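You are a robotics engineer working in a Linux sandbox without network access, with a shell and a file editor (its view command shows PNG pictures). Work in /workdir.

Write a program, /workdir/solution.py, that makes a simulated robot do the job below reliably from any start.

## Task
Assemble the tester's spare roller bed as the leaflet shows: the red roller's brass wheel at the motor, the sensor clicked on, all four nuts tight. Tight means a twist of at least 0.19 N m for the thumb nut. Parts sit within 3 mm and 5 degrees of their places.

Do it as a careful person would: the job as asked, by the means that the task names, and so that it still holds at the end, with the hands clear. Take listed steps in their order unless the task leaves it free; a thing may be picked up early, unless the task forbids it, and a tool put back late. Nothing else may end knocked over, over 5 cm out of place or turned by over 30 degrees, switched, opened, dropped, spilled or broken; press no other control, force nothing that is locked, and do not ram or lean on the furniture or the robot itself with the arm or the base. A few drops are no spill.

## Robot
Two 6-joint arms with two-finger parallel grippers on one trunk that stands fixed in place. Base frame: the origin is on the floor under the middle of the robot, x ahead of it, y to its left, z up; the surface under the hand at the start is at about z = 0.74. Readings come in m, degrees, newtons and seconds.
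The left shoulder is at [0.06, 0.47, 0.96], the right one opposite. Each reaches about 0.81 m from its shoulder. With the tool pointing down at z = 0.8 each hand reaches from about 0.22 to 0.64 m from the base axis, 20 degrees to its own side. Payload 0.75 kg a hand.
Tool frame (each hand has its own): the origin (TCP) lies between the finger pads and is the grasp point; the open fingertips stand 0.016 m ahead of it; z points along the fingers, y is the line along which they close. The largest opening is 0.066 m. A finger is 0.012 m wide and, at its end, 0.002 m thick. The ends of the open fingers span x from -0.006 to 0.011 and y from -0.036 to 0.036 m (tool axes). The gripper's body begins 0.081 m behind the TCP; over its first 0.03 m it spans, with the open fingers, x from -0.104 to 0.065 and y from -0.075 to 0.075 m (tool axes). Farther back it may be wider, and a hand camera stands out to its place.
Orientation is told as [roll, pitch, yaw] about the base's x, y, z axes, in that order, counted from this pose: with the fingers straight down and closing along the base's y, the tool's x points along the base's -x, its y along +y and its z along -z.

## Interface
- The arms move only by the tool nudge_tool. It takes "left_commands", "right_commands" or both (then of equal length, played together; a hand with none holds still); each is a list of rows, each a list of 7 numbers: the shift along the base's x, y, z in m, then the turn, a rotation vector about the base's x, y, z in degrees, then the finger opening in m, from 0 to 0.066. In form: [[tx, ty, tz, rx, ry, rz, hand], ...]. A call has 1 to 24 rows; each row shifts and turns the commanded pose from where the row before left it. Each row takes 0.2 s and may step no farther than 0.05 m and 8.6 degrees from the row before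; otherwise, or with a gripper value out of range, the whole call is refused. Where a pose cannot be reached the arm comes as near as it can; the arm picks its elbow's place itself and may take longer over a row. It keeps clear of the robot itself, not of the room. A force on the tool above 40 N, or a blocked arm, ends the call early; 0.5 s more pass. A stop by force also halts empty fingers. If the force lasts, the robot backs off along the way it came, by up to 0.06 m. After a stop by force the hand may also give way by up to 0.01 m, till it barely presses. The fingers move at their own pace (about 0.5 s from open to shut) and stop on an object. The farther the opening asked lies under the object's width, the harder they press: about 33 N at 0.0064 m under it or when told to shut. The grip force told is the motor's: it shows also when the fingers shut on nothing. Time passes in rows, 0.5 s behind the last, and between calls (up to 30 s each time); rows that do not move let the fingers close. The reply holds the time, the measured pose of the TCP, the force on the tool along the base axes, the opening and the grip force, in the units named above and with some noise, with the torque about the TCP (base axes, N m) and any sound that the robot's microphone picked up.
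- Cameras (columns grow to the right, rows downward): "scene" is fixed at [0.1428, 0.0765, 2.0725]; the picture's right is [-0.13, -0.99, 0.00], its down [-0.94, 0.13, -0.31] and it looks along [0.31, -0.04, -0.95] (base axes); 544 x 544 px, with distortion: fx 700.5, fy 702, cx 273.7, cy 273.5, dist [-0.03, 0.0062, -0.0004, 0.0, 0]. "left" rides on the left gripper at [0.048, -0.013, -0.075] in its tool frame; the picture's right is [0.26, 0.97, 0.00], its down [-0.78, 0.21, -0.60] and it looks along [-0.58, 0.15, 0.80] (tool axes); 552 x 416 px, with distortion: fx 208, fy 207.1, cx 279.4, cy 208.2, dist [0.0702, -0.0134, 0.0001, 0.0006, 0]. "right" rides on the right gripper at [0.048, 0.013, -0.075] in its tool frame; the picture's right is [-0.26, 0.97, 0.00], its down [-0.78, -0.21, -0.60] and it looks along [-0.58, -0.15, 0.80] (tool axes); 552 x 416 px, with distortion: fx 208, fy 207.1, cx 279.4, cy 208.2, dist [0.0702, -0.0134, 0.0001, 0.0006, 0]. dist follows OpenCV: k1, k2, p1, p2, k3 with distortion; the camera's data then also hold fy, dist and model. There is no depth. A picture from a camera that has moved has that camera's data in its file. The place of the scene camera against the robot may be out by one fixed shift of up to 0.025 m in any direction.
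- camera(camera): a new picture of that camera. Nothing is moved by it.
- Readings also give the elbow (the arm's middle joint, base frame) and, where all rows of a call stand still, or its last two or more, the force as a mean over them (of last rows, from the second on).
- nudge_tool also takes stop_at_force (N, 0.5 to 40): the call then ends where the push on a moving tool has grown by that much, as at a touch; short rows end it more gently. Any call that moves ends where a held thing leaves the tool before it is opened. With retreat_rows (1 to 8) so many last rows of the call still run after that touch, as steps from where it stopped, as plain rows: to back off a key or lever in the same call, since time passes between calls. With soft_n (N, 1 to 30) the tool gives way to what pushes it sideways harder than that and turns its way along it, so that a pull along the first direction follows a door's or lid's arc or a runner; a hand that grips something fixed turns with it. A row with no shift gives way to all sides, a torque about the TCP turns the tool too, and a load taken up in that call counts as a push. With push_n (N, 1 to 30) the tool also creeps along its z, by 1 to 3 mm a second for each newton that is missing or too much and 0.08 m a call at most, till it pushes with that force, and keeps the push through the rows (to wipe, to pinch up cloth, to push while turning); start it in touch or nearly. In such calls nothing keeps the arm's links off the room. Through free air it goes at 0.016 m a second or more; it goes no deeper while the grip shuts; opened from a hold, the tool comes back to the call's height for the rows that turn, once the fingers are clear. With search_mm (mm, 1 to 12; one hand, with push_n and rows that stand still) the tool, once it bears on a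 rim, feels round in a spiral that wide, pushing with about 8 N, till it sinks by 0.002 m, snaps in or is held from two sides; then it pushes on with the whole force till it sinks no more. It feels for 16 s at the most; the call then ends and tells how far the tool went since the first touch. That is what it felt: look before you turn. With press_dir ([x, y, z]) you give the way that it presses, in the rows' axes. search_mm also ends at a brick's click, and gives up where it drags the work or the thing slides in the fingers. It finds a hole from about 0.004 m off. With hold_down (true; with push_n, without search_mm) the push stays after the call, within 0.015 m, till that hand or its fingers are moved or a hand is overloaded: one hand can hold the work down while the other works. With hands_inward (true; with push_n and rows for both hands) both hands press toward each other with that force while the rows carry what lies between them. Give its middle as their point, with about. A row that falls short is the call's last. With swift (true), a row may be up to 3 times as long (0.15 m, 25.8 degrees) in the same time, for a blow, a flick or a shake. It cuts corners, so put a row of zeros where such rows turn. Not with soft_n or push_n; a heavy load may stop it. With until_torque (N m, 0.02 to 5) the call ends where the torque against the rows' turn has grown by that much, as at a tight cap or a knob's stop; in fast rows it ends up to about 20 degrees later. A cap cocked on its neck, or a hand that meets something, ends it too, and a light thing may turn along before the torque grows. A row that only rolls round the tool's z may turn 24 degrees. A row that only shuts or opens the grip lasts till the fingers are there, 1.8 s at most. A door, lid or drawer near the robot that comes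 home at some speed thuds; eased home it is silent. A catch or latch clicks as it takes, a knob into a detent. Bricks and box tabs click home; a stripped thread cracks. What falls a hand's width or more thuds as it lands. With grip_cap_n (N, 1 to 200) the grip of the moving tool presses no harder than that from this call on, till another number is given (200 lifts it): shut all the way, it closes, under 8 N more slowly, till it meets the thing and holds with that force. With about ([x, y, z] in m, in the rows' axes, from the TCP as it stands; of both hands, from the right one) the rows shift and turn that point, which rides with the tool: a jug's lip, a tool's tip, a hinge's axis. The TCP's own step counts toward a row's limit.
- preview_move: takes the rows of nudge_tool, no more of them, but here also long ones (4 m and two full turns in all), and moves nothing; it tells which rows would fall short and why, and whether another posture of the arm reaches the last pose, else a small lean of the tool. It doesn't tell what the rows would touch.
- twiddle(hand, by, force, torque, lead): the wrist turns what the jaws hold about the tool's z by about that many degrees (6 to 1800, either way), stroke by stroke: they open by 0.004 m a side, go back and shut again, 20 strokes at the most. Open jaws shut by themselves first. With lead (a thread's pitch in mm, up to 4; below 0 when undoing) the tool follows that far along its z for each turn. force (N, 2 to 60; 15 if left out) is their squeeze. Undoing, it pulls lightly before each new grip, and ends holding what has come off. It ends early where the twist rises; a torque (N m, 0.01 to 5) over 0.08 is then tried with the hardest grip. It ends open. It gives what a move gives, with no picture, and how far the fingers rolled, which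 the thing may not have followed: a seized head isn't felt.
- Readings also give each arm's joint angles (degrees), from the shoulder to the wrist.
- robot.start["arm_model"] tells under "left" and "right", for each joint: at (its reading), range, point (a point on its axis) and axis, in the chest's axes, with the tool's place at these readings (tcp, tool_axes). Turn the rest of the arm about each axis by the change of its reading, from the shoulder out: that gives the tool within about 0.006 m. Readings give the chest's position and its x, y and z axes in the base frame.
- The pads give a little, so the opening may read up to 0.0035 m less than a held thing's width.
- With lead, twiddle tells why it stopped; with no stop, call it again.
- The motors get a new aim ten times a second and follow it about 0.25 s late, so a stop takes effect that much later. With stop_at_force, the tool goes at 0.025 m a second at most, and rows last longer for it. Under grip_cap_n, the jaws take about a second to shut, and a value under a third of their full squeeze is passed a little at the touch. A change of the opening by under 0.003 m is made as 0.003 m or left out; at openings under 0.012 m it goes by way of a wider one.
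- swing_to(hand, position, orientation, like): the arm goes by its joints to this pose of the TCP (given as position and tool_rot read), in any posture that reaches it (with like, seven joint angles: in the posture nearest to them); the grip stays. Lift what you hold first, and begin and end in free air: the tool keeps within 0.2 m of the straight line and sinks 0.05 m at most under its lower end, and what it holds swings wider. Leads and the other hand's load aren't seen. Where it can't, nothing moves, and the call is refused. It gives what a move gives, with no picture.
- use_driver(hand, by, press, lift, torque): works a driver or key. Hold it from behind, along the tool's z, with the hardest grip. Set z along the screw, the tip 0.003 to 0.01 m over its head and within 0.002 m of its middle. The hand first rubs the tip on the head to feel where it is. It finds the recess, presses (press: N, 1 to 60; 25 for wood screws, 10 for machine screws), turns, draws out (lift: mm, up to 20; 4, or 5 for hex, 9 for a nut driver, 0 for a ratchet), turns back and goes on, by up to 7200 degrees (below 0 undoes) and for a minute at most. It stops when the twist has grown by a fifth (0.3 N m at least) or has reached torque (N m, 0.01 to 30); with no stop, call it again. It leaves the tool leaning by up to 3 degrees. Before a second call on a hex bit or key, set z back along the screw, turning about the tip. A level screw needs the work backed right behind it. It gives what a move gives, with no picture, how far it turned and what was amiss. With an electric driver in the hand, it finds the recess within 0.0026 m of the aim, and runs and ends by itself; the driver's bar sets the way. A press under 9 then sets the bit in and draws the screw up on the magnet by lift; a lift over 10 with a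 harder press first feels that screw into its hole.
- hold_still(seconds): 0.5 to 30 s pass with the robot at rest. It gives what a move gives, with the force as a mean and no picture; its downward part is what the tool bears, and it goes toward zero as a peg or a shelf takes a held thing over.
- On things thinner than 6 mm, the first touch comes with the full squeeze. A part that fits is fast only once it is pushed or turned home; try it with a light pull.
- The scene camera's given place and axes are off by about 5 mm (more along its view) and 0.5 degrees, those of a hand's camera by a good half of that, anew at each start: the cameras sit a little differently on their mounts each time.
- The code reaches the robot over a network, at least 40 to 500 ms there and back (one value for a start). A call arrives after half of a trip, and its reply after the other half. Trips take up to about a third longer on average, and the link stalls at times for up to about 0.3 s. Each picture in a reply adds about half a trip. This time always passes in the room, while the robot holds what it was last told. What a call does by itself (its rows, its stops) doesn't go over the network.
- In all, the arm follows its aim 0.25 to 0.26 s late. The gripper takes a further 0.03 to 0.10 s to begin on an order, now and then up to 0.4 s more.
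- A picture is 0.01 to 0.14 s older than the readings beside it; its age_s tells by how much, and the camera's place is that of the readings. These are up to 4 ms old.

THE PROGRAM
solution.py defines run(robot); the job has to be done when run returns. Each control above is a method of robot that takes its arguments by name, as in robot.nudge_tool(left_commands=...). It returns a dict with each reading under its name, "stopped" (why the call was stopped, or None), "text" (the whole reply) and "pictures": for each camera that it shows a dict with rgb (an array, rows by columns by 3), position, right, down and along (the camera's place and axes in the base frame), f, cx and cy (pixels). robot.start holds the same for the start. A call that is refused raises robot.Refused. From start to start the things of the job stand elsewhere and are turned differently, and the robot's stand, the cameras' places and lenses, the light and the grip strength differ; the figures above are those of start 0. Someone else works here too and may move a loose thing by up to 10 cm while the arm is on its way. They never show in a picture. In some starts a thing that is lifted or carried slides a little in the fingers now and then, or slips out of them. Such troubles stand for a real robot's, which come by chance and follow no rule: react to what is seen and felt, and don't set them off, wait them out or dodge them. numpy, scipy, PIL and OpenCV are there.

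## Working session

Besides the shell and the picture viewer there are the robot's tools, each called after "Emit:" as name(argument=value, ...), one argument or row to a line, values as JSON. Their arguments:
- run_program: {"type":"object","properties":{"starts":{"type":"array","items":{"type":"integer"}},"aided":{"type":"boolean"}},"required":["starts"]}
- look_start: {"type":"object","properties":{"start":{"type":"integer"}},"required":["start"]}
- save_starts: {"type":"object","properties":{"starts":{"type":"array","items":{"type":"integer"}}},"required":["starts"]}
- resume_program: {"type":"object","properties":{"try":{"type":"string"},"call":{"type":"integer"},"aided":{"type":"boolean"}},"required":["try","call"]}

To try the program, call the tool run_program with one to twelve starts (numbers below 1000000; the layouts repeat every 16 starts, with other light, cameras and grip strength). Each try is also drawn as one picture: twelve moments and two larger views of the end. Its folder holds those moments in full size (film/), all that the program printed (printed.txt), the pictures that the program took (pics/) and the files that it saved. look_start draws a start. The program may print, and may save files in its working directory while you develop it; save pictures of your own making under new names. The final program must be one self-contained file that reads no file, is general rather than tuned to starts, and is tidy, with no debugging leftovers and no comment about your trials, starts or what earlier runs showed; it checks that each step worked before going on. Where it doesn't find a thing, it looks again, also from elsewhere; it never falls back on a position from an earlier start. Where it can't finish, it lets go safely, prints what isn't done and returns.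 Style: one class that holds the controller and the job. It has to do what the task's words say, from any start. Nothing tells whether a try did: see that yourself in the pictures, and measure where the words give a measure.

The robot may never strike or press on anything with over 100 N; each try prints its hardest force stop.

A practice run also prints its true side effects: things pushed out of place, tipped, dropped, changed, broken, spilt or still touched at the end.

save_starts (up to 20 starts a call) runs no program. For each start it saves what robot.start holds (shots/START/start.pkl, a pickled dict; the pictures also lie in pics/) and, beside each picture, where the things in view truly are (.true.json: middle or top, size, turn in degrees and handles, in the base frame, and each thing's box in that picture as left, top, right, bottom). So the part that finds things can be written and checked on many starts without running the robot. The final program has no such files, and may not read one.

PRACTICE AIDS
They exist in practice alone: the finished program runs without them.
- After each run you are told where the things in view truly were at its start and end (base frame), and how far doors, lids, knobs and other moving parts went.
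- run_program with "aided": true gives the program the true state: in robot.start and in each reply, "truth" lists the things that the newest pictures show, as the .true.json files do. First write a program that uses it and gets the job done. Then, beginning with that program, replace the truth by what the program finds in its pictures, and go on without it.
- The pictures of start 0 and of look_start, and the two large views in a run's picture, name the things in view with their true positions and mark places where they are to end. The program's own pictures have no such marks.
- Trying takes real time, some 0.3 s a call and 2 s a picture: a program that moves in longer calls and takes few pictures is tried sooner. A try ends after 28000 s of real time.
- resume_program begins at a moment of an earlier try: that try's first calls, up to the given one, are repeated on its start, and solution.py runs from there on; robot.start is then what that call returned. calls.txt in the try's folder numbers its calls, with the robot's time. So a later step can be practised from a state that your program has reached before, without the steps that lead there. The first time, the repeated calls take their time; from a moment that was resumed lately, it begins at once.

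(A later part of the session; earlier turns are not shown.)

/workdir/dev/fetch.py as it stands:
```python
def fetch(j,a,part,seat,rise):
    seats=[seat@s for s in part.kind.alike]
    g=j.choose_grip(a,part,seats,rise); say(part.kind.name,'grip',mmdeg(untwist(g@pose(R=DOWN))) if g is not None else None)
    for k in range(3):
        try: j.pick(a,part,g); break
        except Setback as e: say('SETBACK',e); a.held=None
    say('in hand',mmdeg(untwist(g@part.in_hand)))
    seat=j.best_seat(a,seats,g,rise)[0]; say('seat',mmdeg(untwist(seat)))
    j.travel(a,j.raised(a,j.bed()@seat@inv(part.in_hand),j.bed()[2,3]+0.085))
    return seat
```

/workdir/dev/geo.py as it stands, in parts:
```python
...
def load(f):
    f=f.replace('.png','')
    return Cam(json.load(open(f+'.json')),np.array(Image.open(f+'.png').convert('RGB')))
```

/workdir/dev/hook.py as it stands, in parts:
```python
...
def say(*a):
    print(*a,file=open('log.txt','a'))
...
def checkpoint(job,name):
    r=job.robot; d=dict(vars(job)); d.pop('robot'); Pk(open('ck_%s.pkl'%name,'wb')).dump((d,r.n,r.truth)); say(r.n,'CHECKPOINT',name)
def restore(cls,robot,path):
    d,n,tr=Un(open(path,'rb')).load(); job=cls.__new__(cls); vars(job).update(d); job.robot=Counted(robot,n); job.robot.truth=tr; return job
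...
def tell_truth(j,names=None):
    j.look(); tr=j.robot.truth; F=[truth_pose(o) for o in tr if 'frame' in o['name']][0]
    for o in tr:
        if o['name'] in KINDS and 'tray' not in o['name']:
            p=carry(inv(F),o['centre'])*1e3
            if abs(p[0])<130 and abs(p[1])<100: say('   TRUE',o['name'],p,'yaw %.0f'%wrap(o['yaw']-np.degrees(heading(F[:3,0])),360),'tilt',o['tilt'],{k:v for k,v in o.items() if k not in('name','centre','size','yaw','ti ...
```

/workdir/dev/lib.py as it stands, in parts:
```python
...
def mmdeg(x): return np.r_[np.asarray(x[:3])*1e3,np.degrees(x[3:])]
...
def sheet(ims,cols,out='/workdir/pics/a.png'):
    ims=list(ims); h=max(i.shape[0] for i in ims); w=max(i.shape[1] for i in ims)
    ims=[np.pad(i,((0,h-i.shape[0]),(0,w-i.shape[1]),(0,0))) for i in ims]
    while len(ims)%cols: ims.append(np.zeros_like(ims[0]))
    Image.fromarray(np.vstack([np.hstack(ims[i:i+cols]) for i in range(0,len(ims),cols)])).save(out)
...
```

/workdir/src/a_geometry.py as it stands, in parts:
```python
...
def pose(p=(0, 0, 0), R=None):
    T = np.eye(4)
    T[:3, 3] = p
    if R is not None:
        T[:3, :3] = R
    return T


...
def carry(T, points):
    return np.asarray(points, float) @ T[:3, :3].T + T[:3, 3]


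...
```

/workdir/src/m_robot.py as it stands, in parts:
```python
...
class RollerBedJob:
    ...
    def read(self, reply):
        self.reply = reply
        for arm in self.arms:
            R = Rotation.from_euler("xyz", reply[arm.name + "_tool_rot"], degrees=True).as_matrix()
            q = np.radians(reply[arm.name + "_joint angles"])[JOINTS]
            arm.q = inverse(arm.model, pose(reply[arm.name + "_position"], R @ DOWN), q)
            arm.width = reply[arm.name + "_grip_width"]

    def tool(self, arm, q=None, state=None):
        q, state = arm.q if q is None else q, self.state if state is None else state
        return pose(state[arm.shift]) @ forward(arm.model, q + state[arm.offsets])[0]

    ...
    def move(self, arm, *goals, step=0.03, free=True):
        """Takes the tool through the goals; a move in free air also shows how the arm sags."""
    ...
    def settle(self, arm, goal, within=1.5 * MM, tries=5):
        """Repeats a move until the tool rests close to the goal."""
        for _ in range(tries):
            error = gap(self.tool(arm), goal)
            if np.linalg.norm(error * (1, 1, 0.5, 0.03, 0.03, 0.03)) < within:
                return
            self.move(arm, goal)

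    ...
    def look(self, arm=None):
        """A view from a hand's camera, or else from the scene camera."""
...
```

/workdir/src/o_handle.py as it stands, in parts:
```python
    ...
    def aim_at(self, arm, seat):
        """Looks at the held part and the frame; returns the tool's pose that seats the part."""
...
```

Emit:
resume_program(
  try="018_start2",
  call=68,
  aided=true,
)

```text
start 2: the program crashed; ended at 158 s after 0 calls; force stops 0; side effects: none; picture: runs/022_start2/film.png
truly, at the start (base frame, m): roller bed frame middle [0.43, 0.048, 0.77], turned -103.0 degrees; drive roller middle [0.549, 0.302, 0.759], turned -82.0 degrees; idle roller middle [0.528, 0.396, 0.759], turned -82.0 degrees; idle roller middle [0.535, 0.349, 0.759], turned -82.0 degrees; idle roller middle [0.548, 0.254, 0.759], turned -82.0 degrees; clamp bar middle [0.53, -0.235, 0.758], turned -90.0 degrees; clamp bar middle [0.58, -0.235, 0.758], turned -90.0 degrees; speed sensor middle [0.455, -0.335, 0.756], turned -90.0 degrees; thumb nut middle [0.465, -0.133, 0.751], turned 90.0 degrees; thumb nut middle [0.443, -0.185, 0.751], turned 90.0 degrees; thumb nut middle [0.467, -0.268, 0.751], turned 48.0 degrees; thumb nut middle [0.303, -0.337, 0.747], turned -54.0 degrees; clamp tray middle [0.51, -0.235, 0.746], turned -90.0 degrees; roller tray middle [0.538, 0.324, 0.748], turned -82.0 degrees
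truly, at the end (base frame, m): roller bed frame middle [0.335, 0.028, 0.77], turned -83.0 degrees; drive roller middle [0.549, 0.302, 0.759], turned -82.0 degrees; idle roller middle [0.528, 0.396, 0.759], turned -82.0 degrees; idle roller middle [0.535, 0.349, 0.759], turned -82.0 degrees; idle roller middle [0.548, 0.254, 0.759], turned -82.0 degrees; clamp bar middle [0.53, -0.235, 0.758], turned -90.0 degrees; clamp bar middle [0.58, -0.235, 0.758], turned -90.0 degrees; speed sensor middle [0.317, 0.026, 0.765], turned -83.0 degrees; thumb nut middle [0.465, -0.133, 0.751], turned 90.0 degrees; thumb nut middle [0.443, -0.185, 0.751], turned 90.0 degrees; thumb nut middle [0.467, -0.268, 0.751], turned 48.0 degrees; thumb nut middle [0.303, -0.337, 0.747], turned -54.0 degrees; playmat middle [0.486, 0.562, 0.76], its own corners [[0.415, 0.656, 0.745], [0.433, 0.478, 0.746], [0.558, 0.467, 0.778], [0.546, 0.656, 0.745]], 29% lying open; mat tray middle [0.485, 0.565, 0.757], turned -90.0 degrees; roller tray middle [0.538, 0.324, 0.748], turned -82.0 degrees; red plug middle [0.295, 0.782, 0.746], turned 0.0 degrees
Traceback (most recent call last):
  File "solution.py", line 8, in run
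    part.seat=fetch(j,a,part,pose((x*MM,0,AXLE_Z*MM)),0.03)
              ~~~~~^^^^^^^^^^^^^^^^^^^^^^^^^^^^^^^^^^^^^^^^
  File "<string>", line 3, in fetch
  File "all.py", line 891, in choose_grip
    cost += self.crowding(part.T @ grip, width_in(kind.shape, grip) + kind.gape, obstacles)
                                         ~~~~~~~~^^^^^^^^^^^^^^^^^^
  File "all.py", line 493, in width_in
    return np.ptp(carry(inv(grip), shape.points[np.linalg.norm(shape.points, axis=1) < 0.052])[:, 1])
           ~~~~~~^^^^^^^^^^^^^^^^^^^^^^^^^^^^^^^^^^^^^^^^^^^^^^^^^^^^^^^^^^^^^^^^^^^^^^^^^^^^^^^^^^^^
ValueError: zero-size array to reduction operation maximum which has no identity
```

```bash
cd /workdir; R=$(ls -d runs/* | tail -1); echo $R; grep -v "roller score\|width\|seat\|in hand" $R/log.txt
```

```text
runs/022_start2grep: runs/022_start2/log.txt: No such file or directory
```

```bash
cd /workdir; sed -i 's/    return np.ptp(carry(inv(grip), shape.points.*/    return np.ptp(carry(inv(grip), shape.solids[0])[:, 1])/' src/d_kinds.py
```

```text
(no output)
```

Emit:
resume_program(
  try="018_start2",
  call=68,
  aided=true,
)

```text
start 2: the program ran to its end; ended at 427 s after 130 calls; force stops 0; side effects: none; picture: runs/023_start2/film.png
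truly, at the start (base frame, m): roller bed frame middle [0.43, 0.048, 0.77], turned -103.0 degrees; drive roller middle [0.549, 0.302, 0.759], turned -82.0 degrees; idle roller middle [0.528, 0.396, 0.759], turned -82.0 degrees; idle roller middle [0.535, 0.349, 0.759], turned -82.0 degrees; idle roller middle [0.548, 0.254, 0.759], turned -82.0 degrees; clamp bar middle [0.53, -0.235, 0.758], turned -90.0 degrees; clamp bar middle [0.58, -0.235, 0.758], turned -90.0 degrees; speed sensor middle [0.455, -0.335, 0.756], turned -90.0 degrees; thumb nut middle [0.465, -0.133, 0.751], turned 90.0 degrees; thumb nut middle [0.443, -0.185, 0.751], turned 90.0 degrees; thumb nut middle [0.467, -0.268, 0.751], turned 48.0 degrees; thumb nut middle [0.303, -0.337, 0.747], turned -54.0 degrees; clamp tray middle [0.51, -0.235, 0.746], turned -90.0 degrees; roller tray middle [0.538, 0.324, 0.748], turned -82.0 degrees
truly, at the end (base frame, m): roller bed frame middle [0.335, 0.028, 0.77], turned -83.0 degrees; drive roller middle [0.317, 0.093, 0.772], turned -83.0 degrees; idle roller middle [0.312, 0.059, 0.772], turned -83.0 degrees; idle roller middle [0.32, -0.007, 0.772], turned -83.0 degrees; idle roller middle [0.324, -0.041, 0.772], turned -83.0 degrees; clamp bar middle [0.377, 0.032, 0.786], turned -83.0 degrees; clamp bar middle [0.255, 0.018, 0.786], turned -83.0 degrees; speed sensor middle [0.317, 0.026, 0.765], turned -83.0 degrees; thumb nut middle [0.465, -0.133, 0.751], turned 90.0 degrees; thumb nut middle [0.443, -0.185, 0.751], turned 90.0 degrees; thumb nut middle [0.467, -0.268, 0.751], turned 48.0 degrees; thumb nut middle [0.303, -0.337, 0.747], turned -54.0 degrees; playmat middle [0.486, 0.562, 0.76], its own corners [[0.415, 0.656, 0.745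], [0.433, 0.478, 0.746], [0.558, 0.467, 0.778], [0.546, 0.656, 0.745]], 29% lying open; mat tray middle [0.485, 0.565, 0.757], turned -90.0 degrees; roller tray middle [0.538, 0.324, 0.748], turned -82.0 degrees; clamp tray middle [0.51, -0.235, 0.746], turned -90.0 degrees
```

```bash
cd /workdir; R=$(ls -d runs/* | tail -1); echo $R; grep -v "roller score\|width\|seat\|in hand" $R/log.txt
```

```text
runs/023_start2
red roller grip [ 0.  6.  8.  0.  0. 90.]
79 fit4 2056 score 0.70 sup 218 [ 0.12 -0.6   0.93 -0.02 -0.15 -0.02] 0.5s
82 fit6 2056 score 0.65 sup 166 [ 0.14 -0.51  0.9  -0.08 -0.13 -0.06] 0.6s
  over [-0.19 -0.24  0.74 -0.11  0.01  0.01]
  down [ 0.23 -0.77  0.18 -0.18 -0.05 -0.12] [2.6, -4.0, 5.3]
idle roller grip [ 0.  0.  8.  0.  0. 90.]
99 fit11 2056 score 0.63 sup 252 [ 0.09  0.08  0.7  -0.06 -0.15  0.05] 0.6s
101 fit13 2056 score 0.63 sup 200 [ 0.1  -0.31  0.47 -0.04 -0.02 -0.03] 0.6s
  over [ 0.22 -0.53 -0.82 -0.24 -0.19 -0.03]
  down [-1.09  0.03  0.34 -0.33 -0.14 -0.26] [-1.4, 1.7, 0.3]
idle roller grip [ 0.  0.  8.  0.  0. 90.]
118 fit18 2056 score 0.68 sup 264 [ 0.05 -0.05  0.94  0.   -0.15  0.12] 0.6s
120 fit20 2056 score 0.69 sup 198 [-0.08 -0.49  0.37 -0.13 -0.09 -0.05] 0.6s
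  over [-0.24 -0.14 -0.7   0.18 -0.02  0.13]
  down [ 0.12 -0.08  0.   -0.21 -0.09  0.01] [-5.3, 9.3, 0.8]
idle roller grip [ 0.  0.  8.  0.  0. 90.]
140 fit25 2056 score 0.65 sup 276 [-0.04 -0.05  0.56 -0.1  -0.15  0.18] 0.6s
142 fit27 2056 score 0.63 sup 181 [-0.14 -0.55  0.03 -0.08 -0.22  0.06] 0.6s
  over [ 0.43 -0.87  2.11 -0.3  -0.22 -0.2 ]
  down [-0.81 -0.08  0.77 -0.02  0.1   0.07] [-7.2, 14.5, 0.4]
152 CHECKPOINT rollers
clamp bar grip [  1.67  -0.     7.04   9.42  -0.   179.75]
155 fit28 clamp bar score 0.96 sup 144 [ 4.37 -1.86 -1.96 -0.14 -0.3  -0.8 ] 0.4s
157 fit29 clamp bar score 0.93 sup 145 [-0.03 -0.54  1.05  1.6  -0.32 -0.08] 0.3s
162 fit30 clamp bar score 0.74 sup 79 [ 0.92  0.18 -0.58 -0.27  0.6   0.12] 0.3s
163 CHECKPOINT bar61
164 fit31 clamp bar score 0.81 sup 97 [-0.71  0.25 -1.42  2.11  0.55  0.  ] 0.3s
164 fit32 2056 score 0.74 sup 163 [-1.09  1.35 -0.58  0.22  0.2  -0.17] 0.6s
166 fit33 clamp bar score 0.88 sup 106 [-0.59  0.04 -0.26  0.81 -0.01 -0.01] 0.3s
166 fit34 2056 score 0.74 sup 170 [-1.07  1.5  -0.13 -0.    0.2  -0.01] 0.5s
  over [-0.2  -0.29 -0.48 -0.05 -0.02 -0.12]
  down [-0.7   1.03  0.16  0.38 -0.13  0.14] [2.3, 2.5, 0.3]
  home [-1.16  1.14  2.36  0.4  -0.22  0.18]
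clamp bar grip [  0.    0.    6.5   0.    0.  180. ]
175 fit35 clamp bar score 0.96 sup 145 [ 4.87 -1.22 -1.07  0.69 -0.53 -0.79] 0.4s
177 fit36 clamp bar score 0.93 sup 146 [ 0.1  -0.27  0.56  0.55  0.03 -0.02] 0.4s
184 fit37 clamp bar score 0.77 sup 90 [ 0.93 -0.02 -0.25  0.41  0.2  -0.02] 0.3s
185 CHECKPOINT bar-61
186 fit38 clamp bar score 0.82 sup 96 [-0.8   0.21 -0.52 -0.77 -0.01 -0.02] 0.3s
186 fit39 2056 score 0.63 sup 129 [-0.23  1.25 -0.39 -0.06 -0.    0.04] 0.5s
189 fit40 clamp bar score 0.83 sup 100 [-0.61  0.13 -0.52 -0.28  0.1   0.04] 0.3s
189 fit41 2056 score 0.70 sup 115 [ 0.08  1.08  0.32  0.22  0.04 -0.01] 0.5s
  over [ 0.2   0.24  0.44  0.06  0.14 -0.04]
  down [-1.7   0.66 -1.28  0.2  -0.02  0.03] [-1.2, -0.7, -1.8]
  home [-1.68  0.68  1.29  0.43 -0.17  0.07]
   TRUE drive roller [-66.71   8.56  19.  ] yaw 0 tilt 7 {}
   TRUE idle roller [-33.57  -0.55  19.  ] yaw 0 tilt 7 {}
   TRUE idle roller [32.91 -0.65 19.  ] yaw 0 tilt 7 {}
   TRUE idle roller [67.15 -0.83 19.  ] yaw 0 tilt 7 {}
   TRUE clamp bar [ 1.15 60.67 33.  ] yaw 0 tilt 0 {}
   TRUE clamp bar [  0.18 -62.12  33.  ] yaw 0 tilt 0 {}
   TRUE speed sensor [-0.21  0.39 12.  ] yaw 0 tilt 0 {}
198 CHECKPOINT bars
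```

```bash
cd /workdir; cat > solution.py <<'E'
exec(open('/workdir/dev/hook.py').read())
exec(open('/workdir/dev/fetch.py').read())
def run(robot):
    global JOB
    JOB=j=restore(RollerBedJob,robot,'/workdir/runs/023_start2/ck_bars.pkl')
    a=j.right
    for s in STUDS: say(carry(j.bed(),s))
    stud=min(STUDS,key=lambda s:np.linalg.norm(carry(j.bed(),s)-(0.4,-0.1,0.8)))
    part=min([p for p in j.parts if p.kind is NUT],key=lambda p:p.T[0,3])
    part.seat=fetch(j,a,part,pose(stud+(0,0,.015)),0.03)
    j.settle(a,pose(UP*.008)@j.aim_at(a,part.seat),within=3*MM)
    checkpoint(j,'nut')
    goal=j.aim_at(a,part.seat)
    j.settle(a,pose(UP*.004)@goal,within=.8*MM)
    say('over',mmdeg(gap(goal,j.tool(a))))
    j.move(a,pose(UP*-.005)@goal,step=.003,free=False)
    say('down',mmdeg(gap(goal,j.tool(a))),j.reply['right_force'])
    j.aim_at(a,part.seat); tell_truth(j)
    checkpoint(j,'on')
    say(np.degrees(a.q))
    for k in range(3):
        j.read(j.robot.twiddle(hand='right',by=1800,lead=1.25,torque=0.25))
        say(j.reply['text']); say('tw',mmdeg(gap(goal,j.tool(a))),np.degrees(a.q))
        j.look(a); tell_truth(j)
E
sed -i "s/if abs(p\[0\])<130 and abs(p\[1\])<100: say/if abs(p[0])<130 and abs(p[1])<100 and (names is None or names in o['name']): say/" dev/hook.py; sed -i "s/tell_truth(j)/tell_truth(j,'nut')/" solution.py
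```

```text
(no output)
```

Emit:
resume_program(
  try="023_start2",
  call=198,
  aided=true,
)

```text
start 2: the program ran to its end; ended at 573 s after 28 calls; force stops 0; side effects: none; picture: runs/024_start2/film.png
truly, at the start (base frame, m): roller bed frame middle [0.43, 0.048, 0.77], turned -103.0 degrees; drive roller middle [0.549, 0.302, 0.759], turned -82.0 degrees; idle roller middle [0.528, 0.396, 0.759], turned -82.0 degrees; idle roller middle [0.535, 0.349, 0.759], turned -82.0 degrees; idle roller middle [0.548, 0.254, 0.759], turned -82.0 degrees; clamp bar middle [0.53, -0.235, 0.758], turned -90.0 degrees; clamp bar middle [0.58, -0.235, 0.758], turned -90.0 degrees; speed sensor middle [0.455, -0.335, 0.756], turned -90.0 degrees; thumb nut middle [0.465, -0.133, 0.751], turned 90.0 degrees; thumb nut middle [0.443, -0.185, 0.751], turned 90.0 degrees; thumb nut middle [0.467, -0.268, 0.751], turned 48.0 degrees; thumb nut middle [0.303, -0.337, 0.747], turned -54.0 degrees; clamp tray middle [0.51, -0.235, 0.746], turned -90.0 degrees; roller tray middle [0.538, 0.324, 0.748], turned -82.0 degrees
truly, at the end (base frame, m): roller bed frame middle [0.335, 0.028, 0.77], turned -83.0 degrees; drive roller middle [0.317, 0.093, 0.772], turned -83.0 degrees; idle roller middle [0.312, 0.058, 0.772], turned -83.0 degrees; idle roller middle [0.322, -0.007, 0.772], turned -83.0 degrees; idle roller middle [0.325, -0.041, 0.772], turned -83.0 degrees; clamp bar middle [0.371, 0.033, 0.787], turned -79.0 degrees; clamp bar middle [0.255, 0.017, 0.786], turned -83.0 degrees; speed sensor middle [0.317, 0.026, 0.765], turned -83.0 degrees; thumb nut middle [0.465, -0.133, 0.751], turned 90.0 degrees; thumb nut middle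 [0.443, -0.185, 0.751], turned 90.0 degrees; thumb nut middle [0.467, -0.268, 0.751], turned 48.0 degrees; thumb nut middle [0.41, -0.056, 0.76], turned 78.0 degrees; clamp tray middle [0.51, -0.235, 0.746], turned -90.0 degrees; playmat middle [0.486, 0.562, 0.76], its own corners [[0.415, 0.656, 0.745], [0.433, 0.478, 0.746], [0.558, 0.467, 0.778], [0.546, 0.656, 0.745]], 29% lying open; mat tray middle [0.485, 0.565, 0.757], turned -90.0 degrees; roller tray middle [0.538, 0.325, 0.748], turned -82.0 degrees
```

```bash
cd /workdir; R=$(ls -d runs/* | tail -1); echo $R; grep -v "^left\|^chest\|elbow" $R/log.txt
```

```text
runs/024_start2
[0.25 0.11 0.8 ]
[0.37 0.13 0.8 ]
[ 0.27 -0.08  0.8 ]
[ 0.39 -0.07  0.8 ]
thumb nut grip [ 0.  0.  5.  0.  0. 75.]
200 fit0 thumb nut score 0.83 sup 68 [ 1.67 -5.6   0.25  0.15 -0.    0.  ] 0.3s
202 fit1 thumb nut score 0.79 sup 65 [ 0.37 -0.08  0.06  0.09 -0.01 -0.  ] 0.3s
width 0.023 0.02519999999999997
206 fit2 thumb nut score 0.85 sup 43 [ 0.18  0.41  0.79 -0.22  0.08 -0.01] 0.2s
in hand [ 0.32  0.95  0.47 -0.23 -0.01 -0.34]
seat [98. 61. 62.  0.  0. 60.]
208 fit3 thumb nut score 0.88 sup 44 [ 0.   -0.12  0.13 -0.07  0.06 -0.01] 0.2s
208 fit4 2056 score 0.64 sup 90 [ 0.43  0.61  0.33  0.09 -0.08  0.  ] 0.4s
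208 CHECKPOINT nut
209 fit5 thumb nut score 0.86 sup 43 [-0.01 -0.05  0.08 -0.09  0.07 -0.  ] 0.2s
209 fit6 2056 score 0.64 sup 89 [ 0.48  0.42  0.32  0.07 -0.09  0.01] 0.4s
over [ 0.08  1.06  3.3   0.03 -0.06 -0.07]
down [-0.08  0.09 -1.02  0.2  -0.16  0.06] [2.0, 2.0, 8.2]
216 fit7 thumb nut score 0.89 sup 44 [-0.44 -1.53  0.91  3.51 -0.8   0.01] 0.2s
216 fit8 2056 score 0.68 sup 89 [ 0.36  0.47 -0.04  0.08 -0.09 -0.02] 0.4s
   TRUE thumb nut [98.89 60.76 55.  ] yaw 67 tilt 5 {}
217 CHECKPOINT on
[50.53 41.2  73.82  2.15 62.52 -2.99]
218 STOPPED the arm has no room for the strokes
218 TEXT fingers rolled: 266.0
218 TEXT strokes: 6
time: 511.9
right_position: [0.385, -0.0632, 0.8212]
right_tool_rot: [-0.1, 2.1, -96.7]
right_force: [-7.5, -8.8, -0.7]
right_ft_torque: [0.19, -0.13, 0.0]
right_grip_width: 0.0235
right_grasp_force: 13.1
right_joint angles: [50.9, 41.1, 0.0, 73.7, 1.4, 63.4, 146.9]
fingers rolled: 266.0
strokes: 6
stopped: the arm has no room for the strokes
tw [  -1.35   -0.96    0.      0.84   -0.41 -149.09] [ 50.91  41.14  73.69   1.37  63.43 146.96]
   TRUE thumb nut [95.79 60.14 58.  ] yaw 143 tilt 3 {}
221 STOPPED the grip shut on nothing
221 TEXT fingers rolled: 92.0
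221 TEXT strokes: 3
time: 568.0
right_position: [0.3837, -0.0622, 0.8223]
right_tool_rot: [0.7, -2.1, 67.4]
right_force: [1.6, 1.6, 0.0]
right_mean force: [0.99, 1.14, 0.13]
right_ft_torque: [-0.07, 0.12, -0.03]
right_grip_width: 0.0
right_grasp_force: 25.9
right_joint angles: [51.1, 41.0, 0.0, 73.7, 1.4, 63.6, -16.9]
fingers rolled: 92.0
strokes: 3
stopped: the grip shut on nothing
tw [-2.62  0.04  1.09 -0.72 -0.17 15.01] [ 51.07  41.02  73.69   1.39  63.54 -16.99]
   TRUE thumb nut [92.51 82.7   7.  ] yaw 161 tilt 0 {}
224 STOPPED the jaws are shut, and hold nothing
224 TEXT fingers rolled: 0.0
224 TEXT strokes: 0
time: 571.6
right_position: [0.3837, -0.0621, 0.8224]
right_tool_rot: [0.7, -2.1, 67.4]
right_force: [0.2, 0.7, 0.4]
right_mean force: [1.02, 0.74, 0.17]
right_ft_torque: [-0.08, 0.12, 0.0]
right_grip_width: 0.0
right_grasp_force: 25.7
right_joint angles: [51.1, 41.0, 0.0, 73.7, 1.3, 63.6, -16.9]
fingers rolled: 0.0
strokes: 0
stopped: the jaws are shut, and hold nothing
tw [-2.62  0.14  1.19 -0.72 -0.17 15.01] [ 51.07  41.02  73.66   1.39  63.56 -16.99]
   TRUE thumb nut [92.51 82.7   7.  ] yaw 161 tilt 0 {}
```

```bash
cd /workdir; python3 - <<'E'
exec(open('/workdir/dev/lib.py').read())
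fs=sorted(glob.glob('runs/024_start2/pics/*right.png'))[-6:]; print(fs)
sheet([cv2.resize(np.array(Image.open(f).convert('RGB'))[20:280,130:410],None,fx=2,fy=2,interpolation=cv2.INTER_CUBIC) for f in fs],3)
E
```

```text
['runs/024_start2/pics/250_right.png', 'runs/024_start2/pics/251_right.png', 'runs/024_start2/pics/259_right.png', 'runs/024_start2/pics/263_right.png', 'runs/024_start2/pics/267_right.png', 'runs/024_start2/pics/270_right.png']
```

View /workdir/pics/a.png

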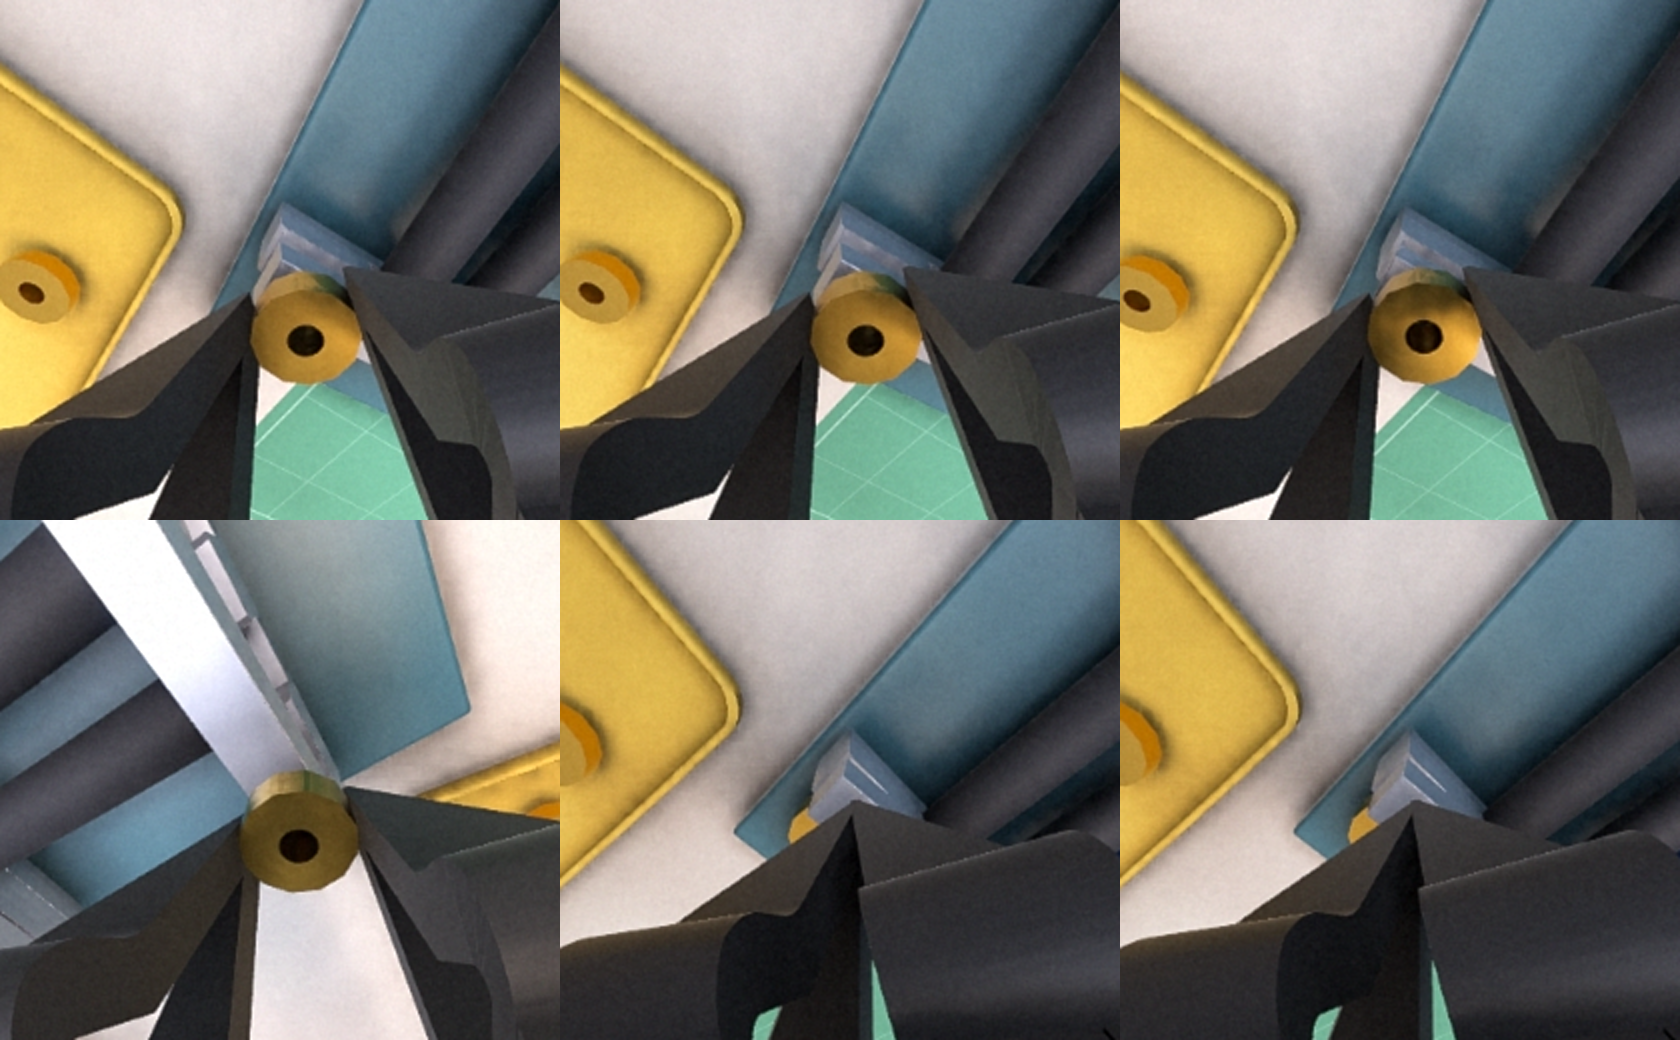

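```bash
cd /workdir; ls runs/024_start2/film runs/024_start2/pics | tail -40; tail -12 runs/024_start2/calls.txt | cut -c1-250; cat runs/024_start2/printed.txt | tail -5
```

```text
02_219s.png
03_248s.png
04_277s.png
05_312s.png
06_368s.png
07_411s.png
08_452s.png
09_512s.png
10_569s.png
11_573s.png

runs/024_start2/pics:
240_scene.json
240_scene.png
242_right.json
242_right.png
244_right.json
244_right.png
248_right.json
248_right.png
250_right.json
250_right.png
251_right.json
251_right.png
259_right.json
259_right.png
260_scene.json
260_scene.png
263_right.json
263_right.png
264_scene.json
264_scene.png
267_right.json
267_right.png
268_scene.json
268_scene.png
270_right.json
270_right.png
271_scene.json
271_scene.png
215 460.8 s nudge_tool
216 461.2 s camera
217 462.5 s camera
218 511.9 s twiddle
219 512.3 s camera
220 512.9 s camera
221 568.0 s twiddle
222 568.4 s camera
223 569.0 s camera
224 571.6 s twiddle
225 572.0 s camera
226 572.5 s camera
```

View /workdir/runs/024_start2/film.png

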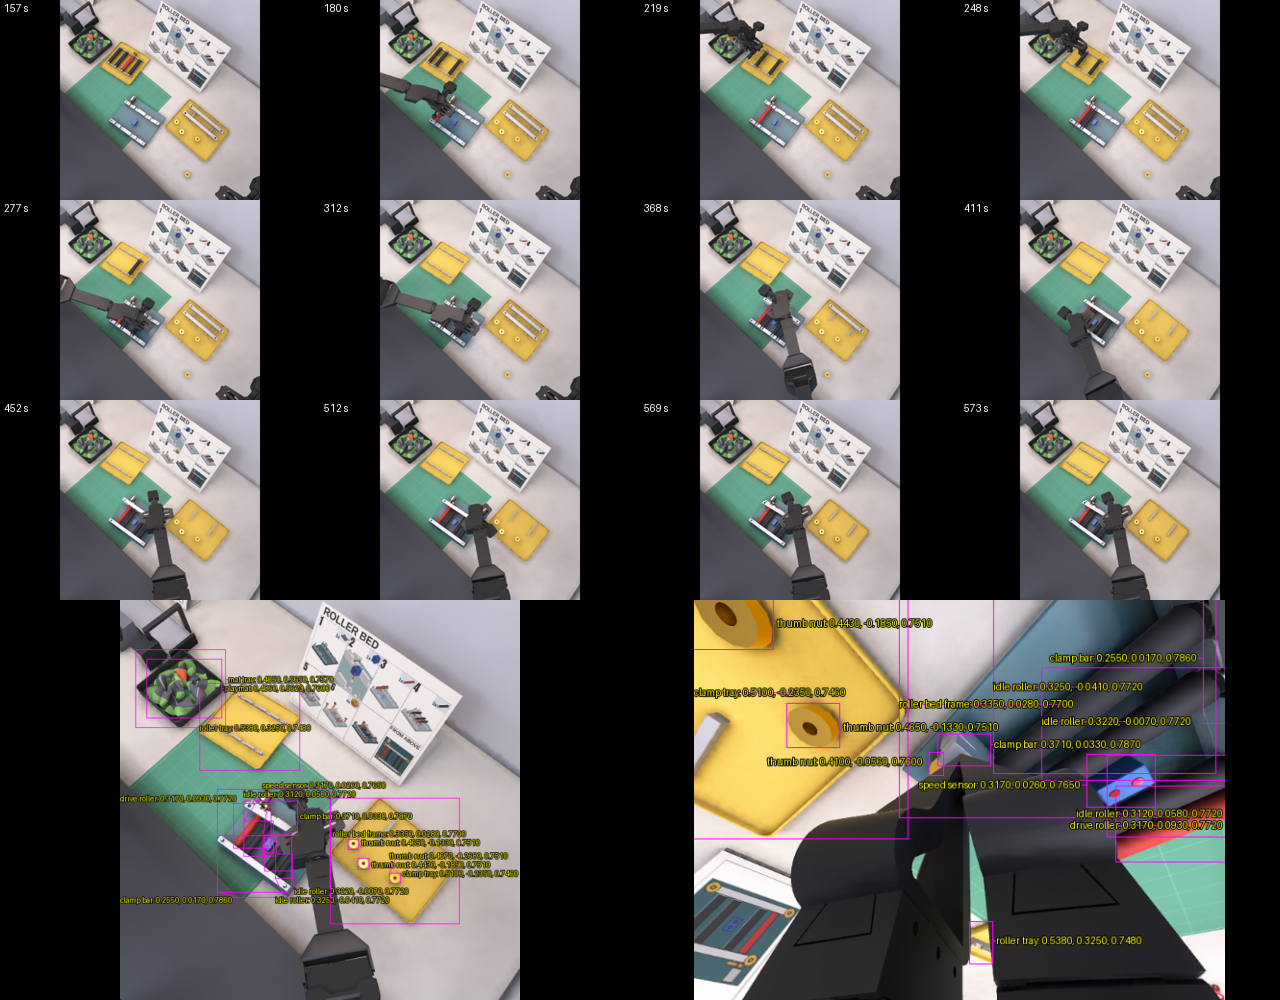

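```bash
cd /workdir; python3 - <<'E'
exec(open('/workdir/dev/lib.py').read())
L=lambda n:np.array(Image.open('runs/024_start2/pics/%s.png'%n).convert('RGB'))
Z=lambda im,z:cv2.resize(im,None,fx=z,fy=z,interpolation=cv2.INTER_CUBIC)
sheet([Z(L(n)[210:380,120:290],3) for n in('260_scene','264_scene','268_scene')]+[Z(L('259_right')[100:202,220:322],5),Z(L('263_right')[20:275,130:385],2),Z(L('267_right')[90:192,220:322],5)],3)
E
```

```text
(no output)
```

View /workdir/pics/a.png

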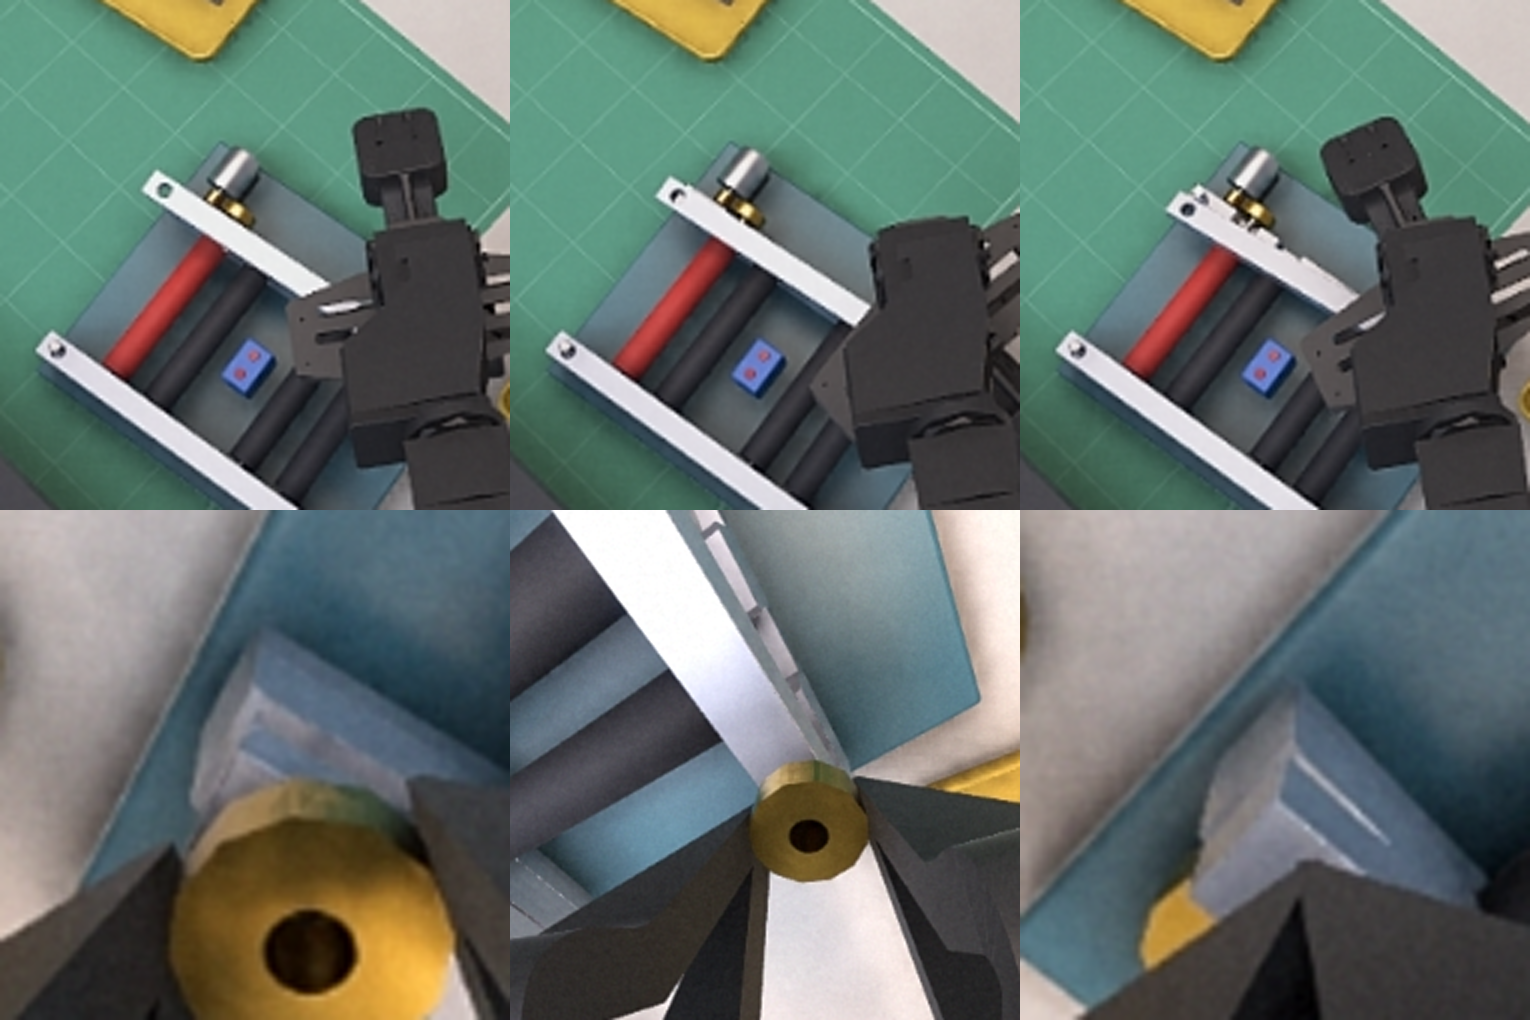

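```bash
cd /workdir; python3 - <<'E'
exec(open('/workdir/dev/lib.py').read())
import io
class U(pickle.Unpickler):
    def persistent_load(s,n): return n
for ck in('runs/023_start2/ck_bars.pkl','runs/024_start2/ck_nut.pkl','runs/024_start2/ck_on.pkl'):
    d,n,tr=U(open(ck,'rb')).load(); print(ck,n)
    for o in tr:
        if o['name'] in('clamp bar',) or o['name']=='thumb nut' and o['centre'][2]>.77: print('  ',o)
L=lambda n:np.array(Image.open('runs/024_start2/pics/%s.png'%n).convert('RGB'))
Z=lambda im,z:cv2.resize(im,None,fx=z,fy=z,interpolation=cv2.INTER_CUBIC)
sheet([Z(L(n)[240:410,120:290],3) for n in('240_scene','260_scene')]+[Z(L('250_right')[100:202,220:322],5)],3)
E
```

```text
runs/023_start2/ck_bars.pkl 198
   {'name': 'clamp bar', 'centre': [0.377, 0.032, 0.786], 'size': [0.22, 0.016, 0.012], 'yaw': -83.0, 'tilt': 0, 'foot_top_z': [0.78, 0.792]}
   {'name': 'clamp bar', 'centre': [0.255, 0.018, 0.786], 'size': [0.22, 0.016, 0.012], 'yaw': -83.0, 'tilt': 0, 'foot_top_z': [0.78, 0.792]}
runs/024_start2/ck_nut.pkl 208
   {'name': 'clamp bar', 'centre': [0.376, 0.033, 0.794], 'size': [0.22, 0.016, 0.012], 'yaw': -83.0, 'tilt': 4, 'foot_top_z': [0.78, 0.808]}
   {'name': 'clamp bar', 'centre': [0.255, 0.017, 0.786], 'size': [0.22, 0.016, 0.012], 'yaw': -83.0, 'tilt': 1, 'foot_top_z': [0.78, 0.792]}
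   {'name': 'thumb nut', 'centre': [0.389, -0.064, 0.816], 'size': [0.026, 0.026, 0.015], 'yaw': -18.0, 'tilt': 0, 'foot_top_z': [0.809, 0.824]}
runs/024_start2/ck_on.pkl 217
   {'name': 'clamp bar', 'centre': [0.373, 0.031, 0.809], 'size': [0.22, 0.016, 0.012], 'yaw': -80.0, 'tilt': 10, 'foot_top_z': [0.785, 0.834]}
   {'name': 'clamp bar', 'centre': [0.255, 0.017, 0.786], 'size': [0.22, 0.016, 0.012], 'yaw': -83.0, 'tilt': 1, 'foot_top_z': [0.78, 0.792]}
   {'name': 'thumb nut', 'centre': [0.389, -0.065, 0.808], 'size': [0.026, 0.026, 0.015], 'yaw': -16.0, 'tilt': 5, 'foot_top_z': [0.799, 0.816]}
```

View /workdir/pics/a.png

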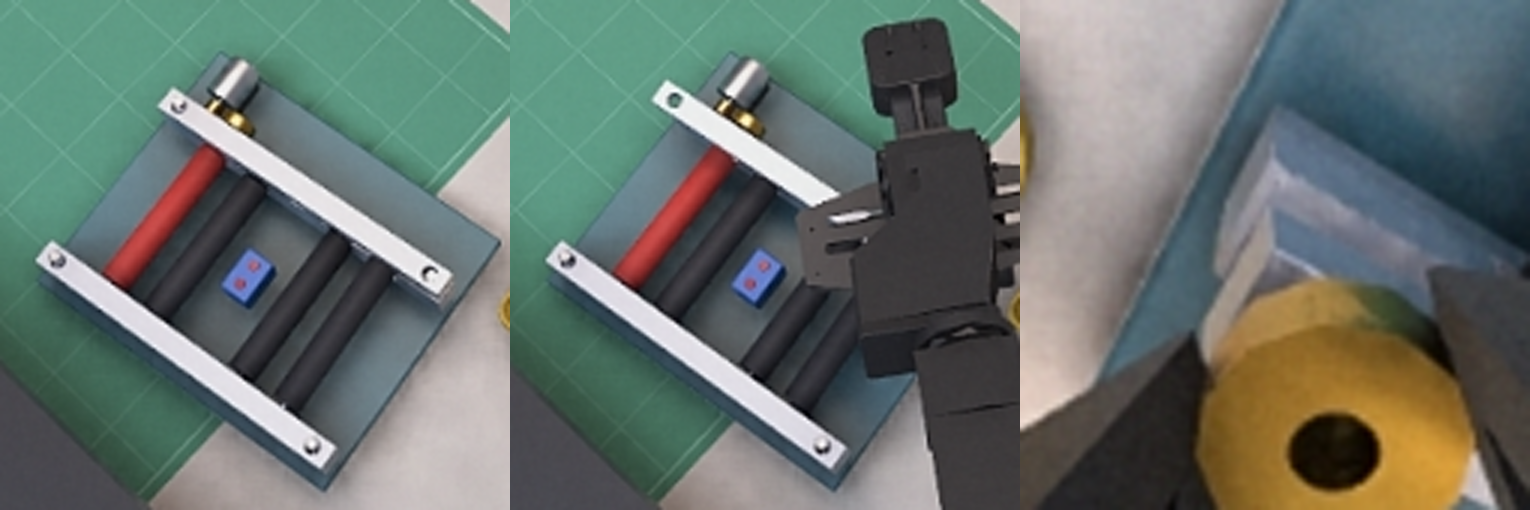

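```bash
cd /workdir; cat > solution.py <<'E'
exec(open('/workdir/dev/hook.py').read())
exec(open('/workdir/dev/fetch.py').read())
def run(robot):
    global JOB
    JOB=j=restore(RollerBedJob,robot,'/workdir/runs/023_start2/ck_bars.pkl')
    a=j.right
    stud=STUDS[2]
    part=min([p for p in j.parts if p.kind is NUT],key=lambda p:p.T[0,3])
    part.seat=fetch(j,a,part,pose(stud+(0,0,.015)),0.03)
    j.settle(a,pose(UP*.008)@j.aim_at(a,part.seat),within=3*MM)
    checkpoint(j,'nut')
    goal=j.aim_at(a,part.seat)
    j.settle(a,pose(UP*.004)@goal,within=.8*MM)
    say('over',mmdeg(gap(goal,j.tool(a))))
    j.move(a,pose(UP*-.005)@goal,step=.003,free=False)
    say('down',mmdeg(gap(goal,j.tool(a))),j.reply['right_force'])
    j.aim_at(a,part.seat); tell_truth(j,'nut')
    checkpoint(j,'on')
    say(np.degrees(a.q))
    for k in range(4):
        j.read(j.robot.twiddle(hand='right',by=1800,lead=1.25,torque=0.25))
        say('tw',j.reply['time'],mmdeg(gap(goal,j.tool(a))),np.degrees(a.q),a.width,j.reply['right_force'],j.reply['right_ft_torque'])
        j.look(a); tell_truth(j,'nut')
    say(j.reply['text'],list(j.reply))
E
```

```text
(no output)
```

Emit:
resume_program(
  try="023_start2",
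  call=198,
  aided=true,
)

```text
start 2: the program ran to its end; ended at 757 s after 34 calls; force stops 0; side effects: bed base is still touched; picture: runs/025_start2/film.png
truly, at the start (base frame, m): roller bed frame middle [0.43, 0.048, 0.77], turned -103.0 degrees; drive roller middle [0.549, 0.302, 0.759], turned -82.0 degrees; idle roller middle [0.528, 0.396, 0.759], turned -82.0 degrees; idle roller middle [0.535, 0.349, 0.759], turned -82.0 degrees; idle roller middle [0.548, 0.254, 0.759], turned -82.0 degrees; clamp bar middle [0.53, -0.235, 0.758], turned -90.0 degrees; clamp bar middle [0.58, -0.235, 0.758], turned -90.0 degrees; speed sensor middle [0.455, -0.335, 0.756], turned -90.0 degrees; thumb nut middle [0.465, -0.133, 0.751], turned 90.0 degrees; thumb nut middle [0.443, -0.185, 0.751], turned 90.0 degrees; thumb nut middle [0.467, -0.268, 0.751], turned 48.0 degrees; thumb nut middle [0.303, -0.337, 0.747], turned -54.0 degrees; clamp tray middle [0.51, -0.235, 0.746], turned -90.0 degrees; roller tray middle [0.538, 0.324, 0.748], turned -82.0 degrees
truly, at the end (base frame, m): roller bed frame middle [0.335, 0.028, 0.77], turned -83.0 degrees; drive roller middle [0.317, 0.093, 0.772], turned -83.0 degrees; idle roller middle [0.312, 0.058, 0.772], turned -83.0 degrees; idle roller middle [0.322, -0.007, 0.772], turned -83.0 degrees; idle roller middle [0.329, -0.04, 0.778], turned -83.0 degrees; clamp bar middle [0.378, 0.033, 0.794], turned -83.0 degrees; clamp bar middle [0.257, 0.017, 0.786], turned -83.0 degrees; speed sensor middle [0.317, 0.026, 0.765], turned -83.0 degrees; thumb nut middle [0.465, -0.133, 0.751], turned 90.0 degrees; thumb nut middle [0.443, -0.185, 0.751], turned 90.0 degrees; thumb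 nut middle [0.467, -0.268, 0.751], turned 48.0 degrees; thumb nut middle [0.268, -0.079, 0.805], turned -48.0 degrees; clamp tray middle [0.51, -0.235, 0.746], turned -90.0 degrees; playmat middle [0.486, 0.562, 0.76], its own corners [[0.415, 0.656, 0.745], [0.433, 0.478, 0.746], [0.558, 0.467, 0.778], [0.546, 0.656, 0.745]], 29% lying open; mat tray middle [0.485, 0.565, 0.757], turned -90.0 degrees; roller tray middle [0.538, 0.325, 0.748], turned -82.0 degrees
```

```bash
cd /workdir; R=$(ls -d runs/* | tail -1); echo $R; grep -v "^left\|^chest\|elbow" $R/log.txt
```

```text
runs/025_start2
thumb nut grip [ 0.  0.  5.  0.  0. 75.]
200 fit0 thumb nut score 0.81 sup 66 [ 1.77 -5.72  0.63  0.09 -0.06  0.  ] 0.3s
202 fit1 thumb nut score 0.83 sup 68 [ 0.23  0.05 -0.27 -0.01 -0.02  0.  ] 0.2s
width 0.023 0.02519999999999997
208 fit2 thumb nut score 0.82 sup 41 [ 0.21  0.61  0.77  0.08 -0.08  0.01] 0.2s
in hand [ 0.05 -0.    0.09 -0.04 -0.03 -0.22]
seat [ 98. -61.  62.   0.   0.  75.]
210 fit3 thumb nut score 0.87 sup 43 [-0.08 -0.31  0.63  0.24 -0.13 -0.  ] 0.2s
210 fit4 2056 score 0.70 sup 195 [ 0.81  0.81  0.55  0.15  0.   -0.08] 0.6s
211 CHECKPOINT nut
212 fit5 thumb nut score 0.83 sup 41 [-0.08 -0.07  0.23 -0.4   0.07 -0.  ] 0.2s
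212 fit6 2056 score 0.72 sup 202 [ 0.67  0.54  0.28  0.08  0.   -0.08] 0.5s
over [-0.06 -0.8   4.42 -0.07  0.03  0.1 ]
down [-0.34 -1.46  0.78  0.22 -0.08 -0.17] [-5.7, -9.9, 3.7]
219 fit7 thumb nut score 0.87 sup 44 [ 0.05  0.4  -0.38 -0.47 -0.15 -0.  ] 0.2s
219 fit8 2056 score 0.70 sup 183 [ 0.35  0.83  0.02  0.12 -0.03  0.05] 0.6s
   TRUE thumb nut [ 98.04 -61.04  54.  ] yaw 81 tilt 0 {}
220 CHECKPOINT on
[61.63 27.99 98.04  2.35 51.75 -6.5 ]
221 TEXT fingers rolled: 341.0
221 TEXT strokes: 6
tw 542.3 [  1.42   2.49 -11.65   2.63  -1.04 176.48] [ 61.04  30.32  96.72   4.29  51.54 175.12] 0.0655 [-0.6, 0.3, 1.4] [-0.19, 0.0, 0.04]
   TRUE thumb nut [ 98.04 -61.04  52.  ] yaw 59 tilt 0 {}
224 STOPPED the grip shut on nothing
224 TEXT fingers rolled: 20.0
224 TEXT strokes: 1
tw 612.9 [  -0.68    7.29  -37.82    0.34   -1.26 -147.6 ] [ 62.8   33.99  96.13   0.84  48.7  143.11] 0.0166 [0.0, 1.4, 0.9] [0.16, 0.03, -0.17]
   TRUE thumb nut [ 98.04 -61.04  52.  ] yaw 26 tilt 0 {}
227 TEXT fingers rolled: 1.0
227 TEXT strokes: 2
tw 677.9 [  -1.44    6.21  -49.2    -1.05   -2.21 -177.86] [ 62.46  35.78  95.48   1.88  48.69 172.37] 0.066 [-0.1, -0.5, 0.1] [0.0, -0.07, 0.07]
   TRUE thumb nut [ 98.04 -61.04  52.  ] yaw 35 tilt 0 {}
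230 TEXT fingers rolled: 3.0
230 TEXT strokes: 3
tw 755.3 [ -3.65   8.13 -49.2    2.72   2.78 179.26] [ 62.45  36.29  94.49   2.95  49.97 174.51] 0.0655 [0.4, 2.6, 0.5] [-0.15, 0.08, 0.02]
   TRUE thumb nut [ 98.04 -61.04  52.  ] yaw 35 tilt 0 {}
time: 755.3
right_position: [0.2613, -0.0671, 0.7711]
right_tool_rot: [-2.3, -0.6, -114.0]
right_force: [0.4, 2.6, 0.5]
right_mean force: [0.51, 2.8, 0.79]
right_ft_torque: [-0.15, 0.08, 0.02]
right_grip_width: 0.0655
right_grasp_force: 0.1
right_joint angles: [62.4, 36.3, 0.0, 94.4, 2.9, 50.0, 174.5]
fingers rolled: 3.0
```

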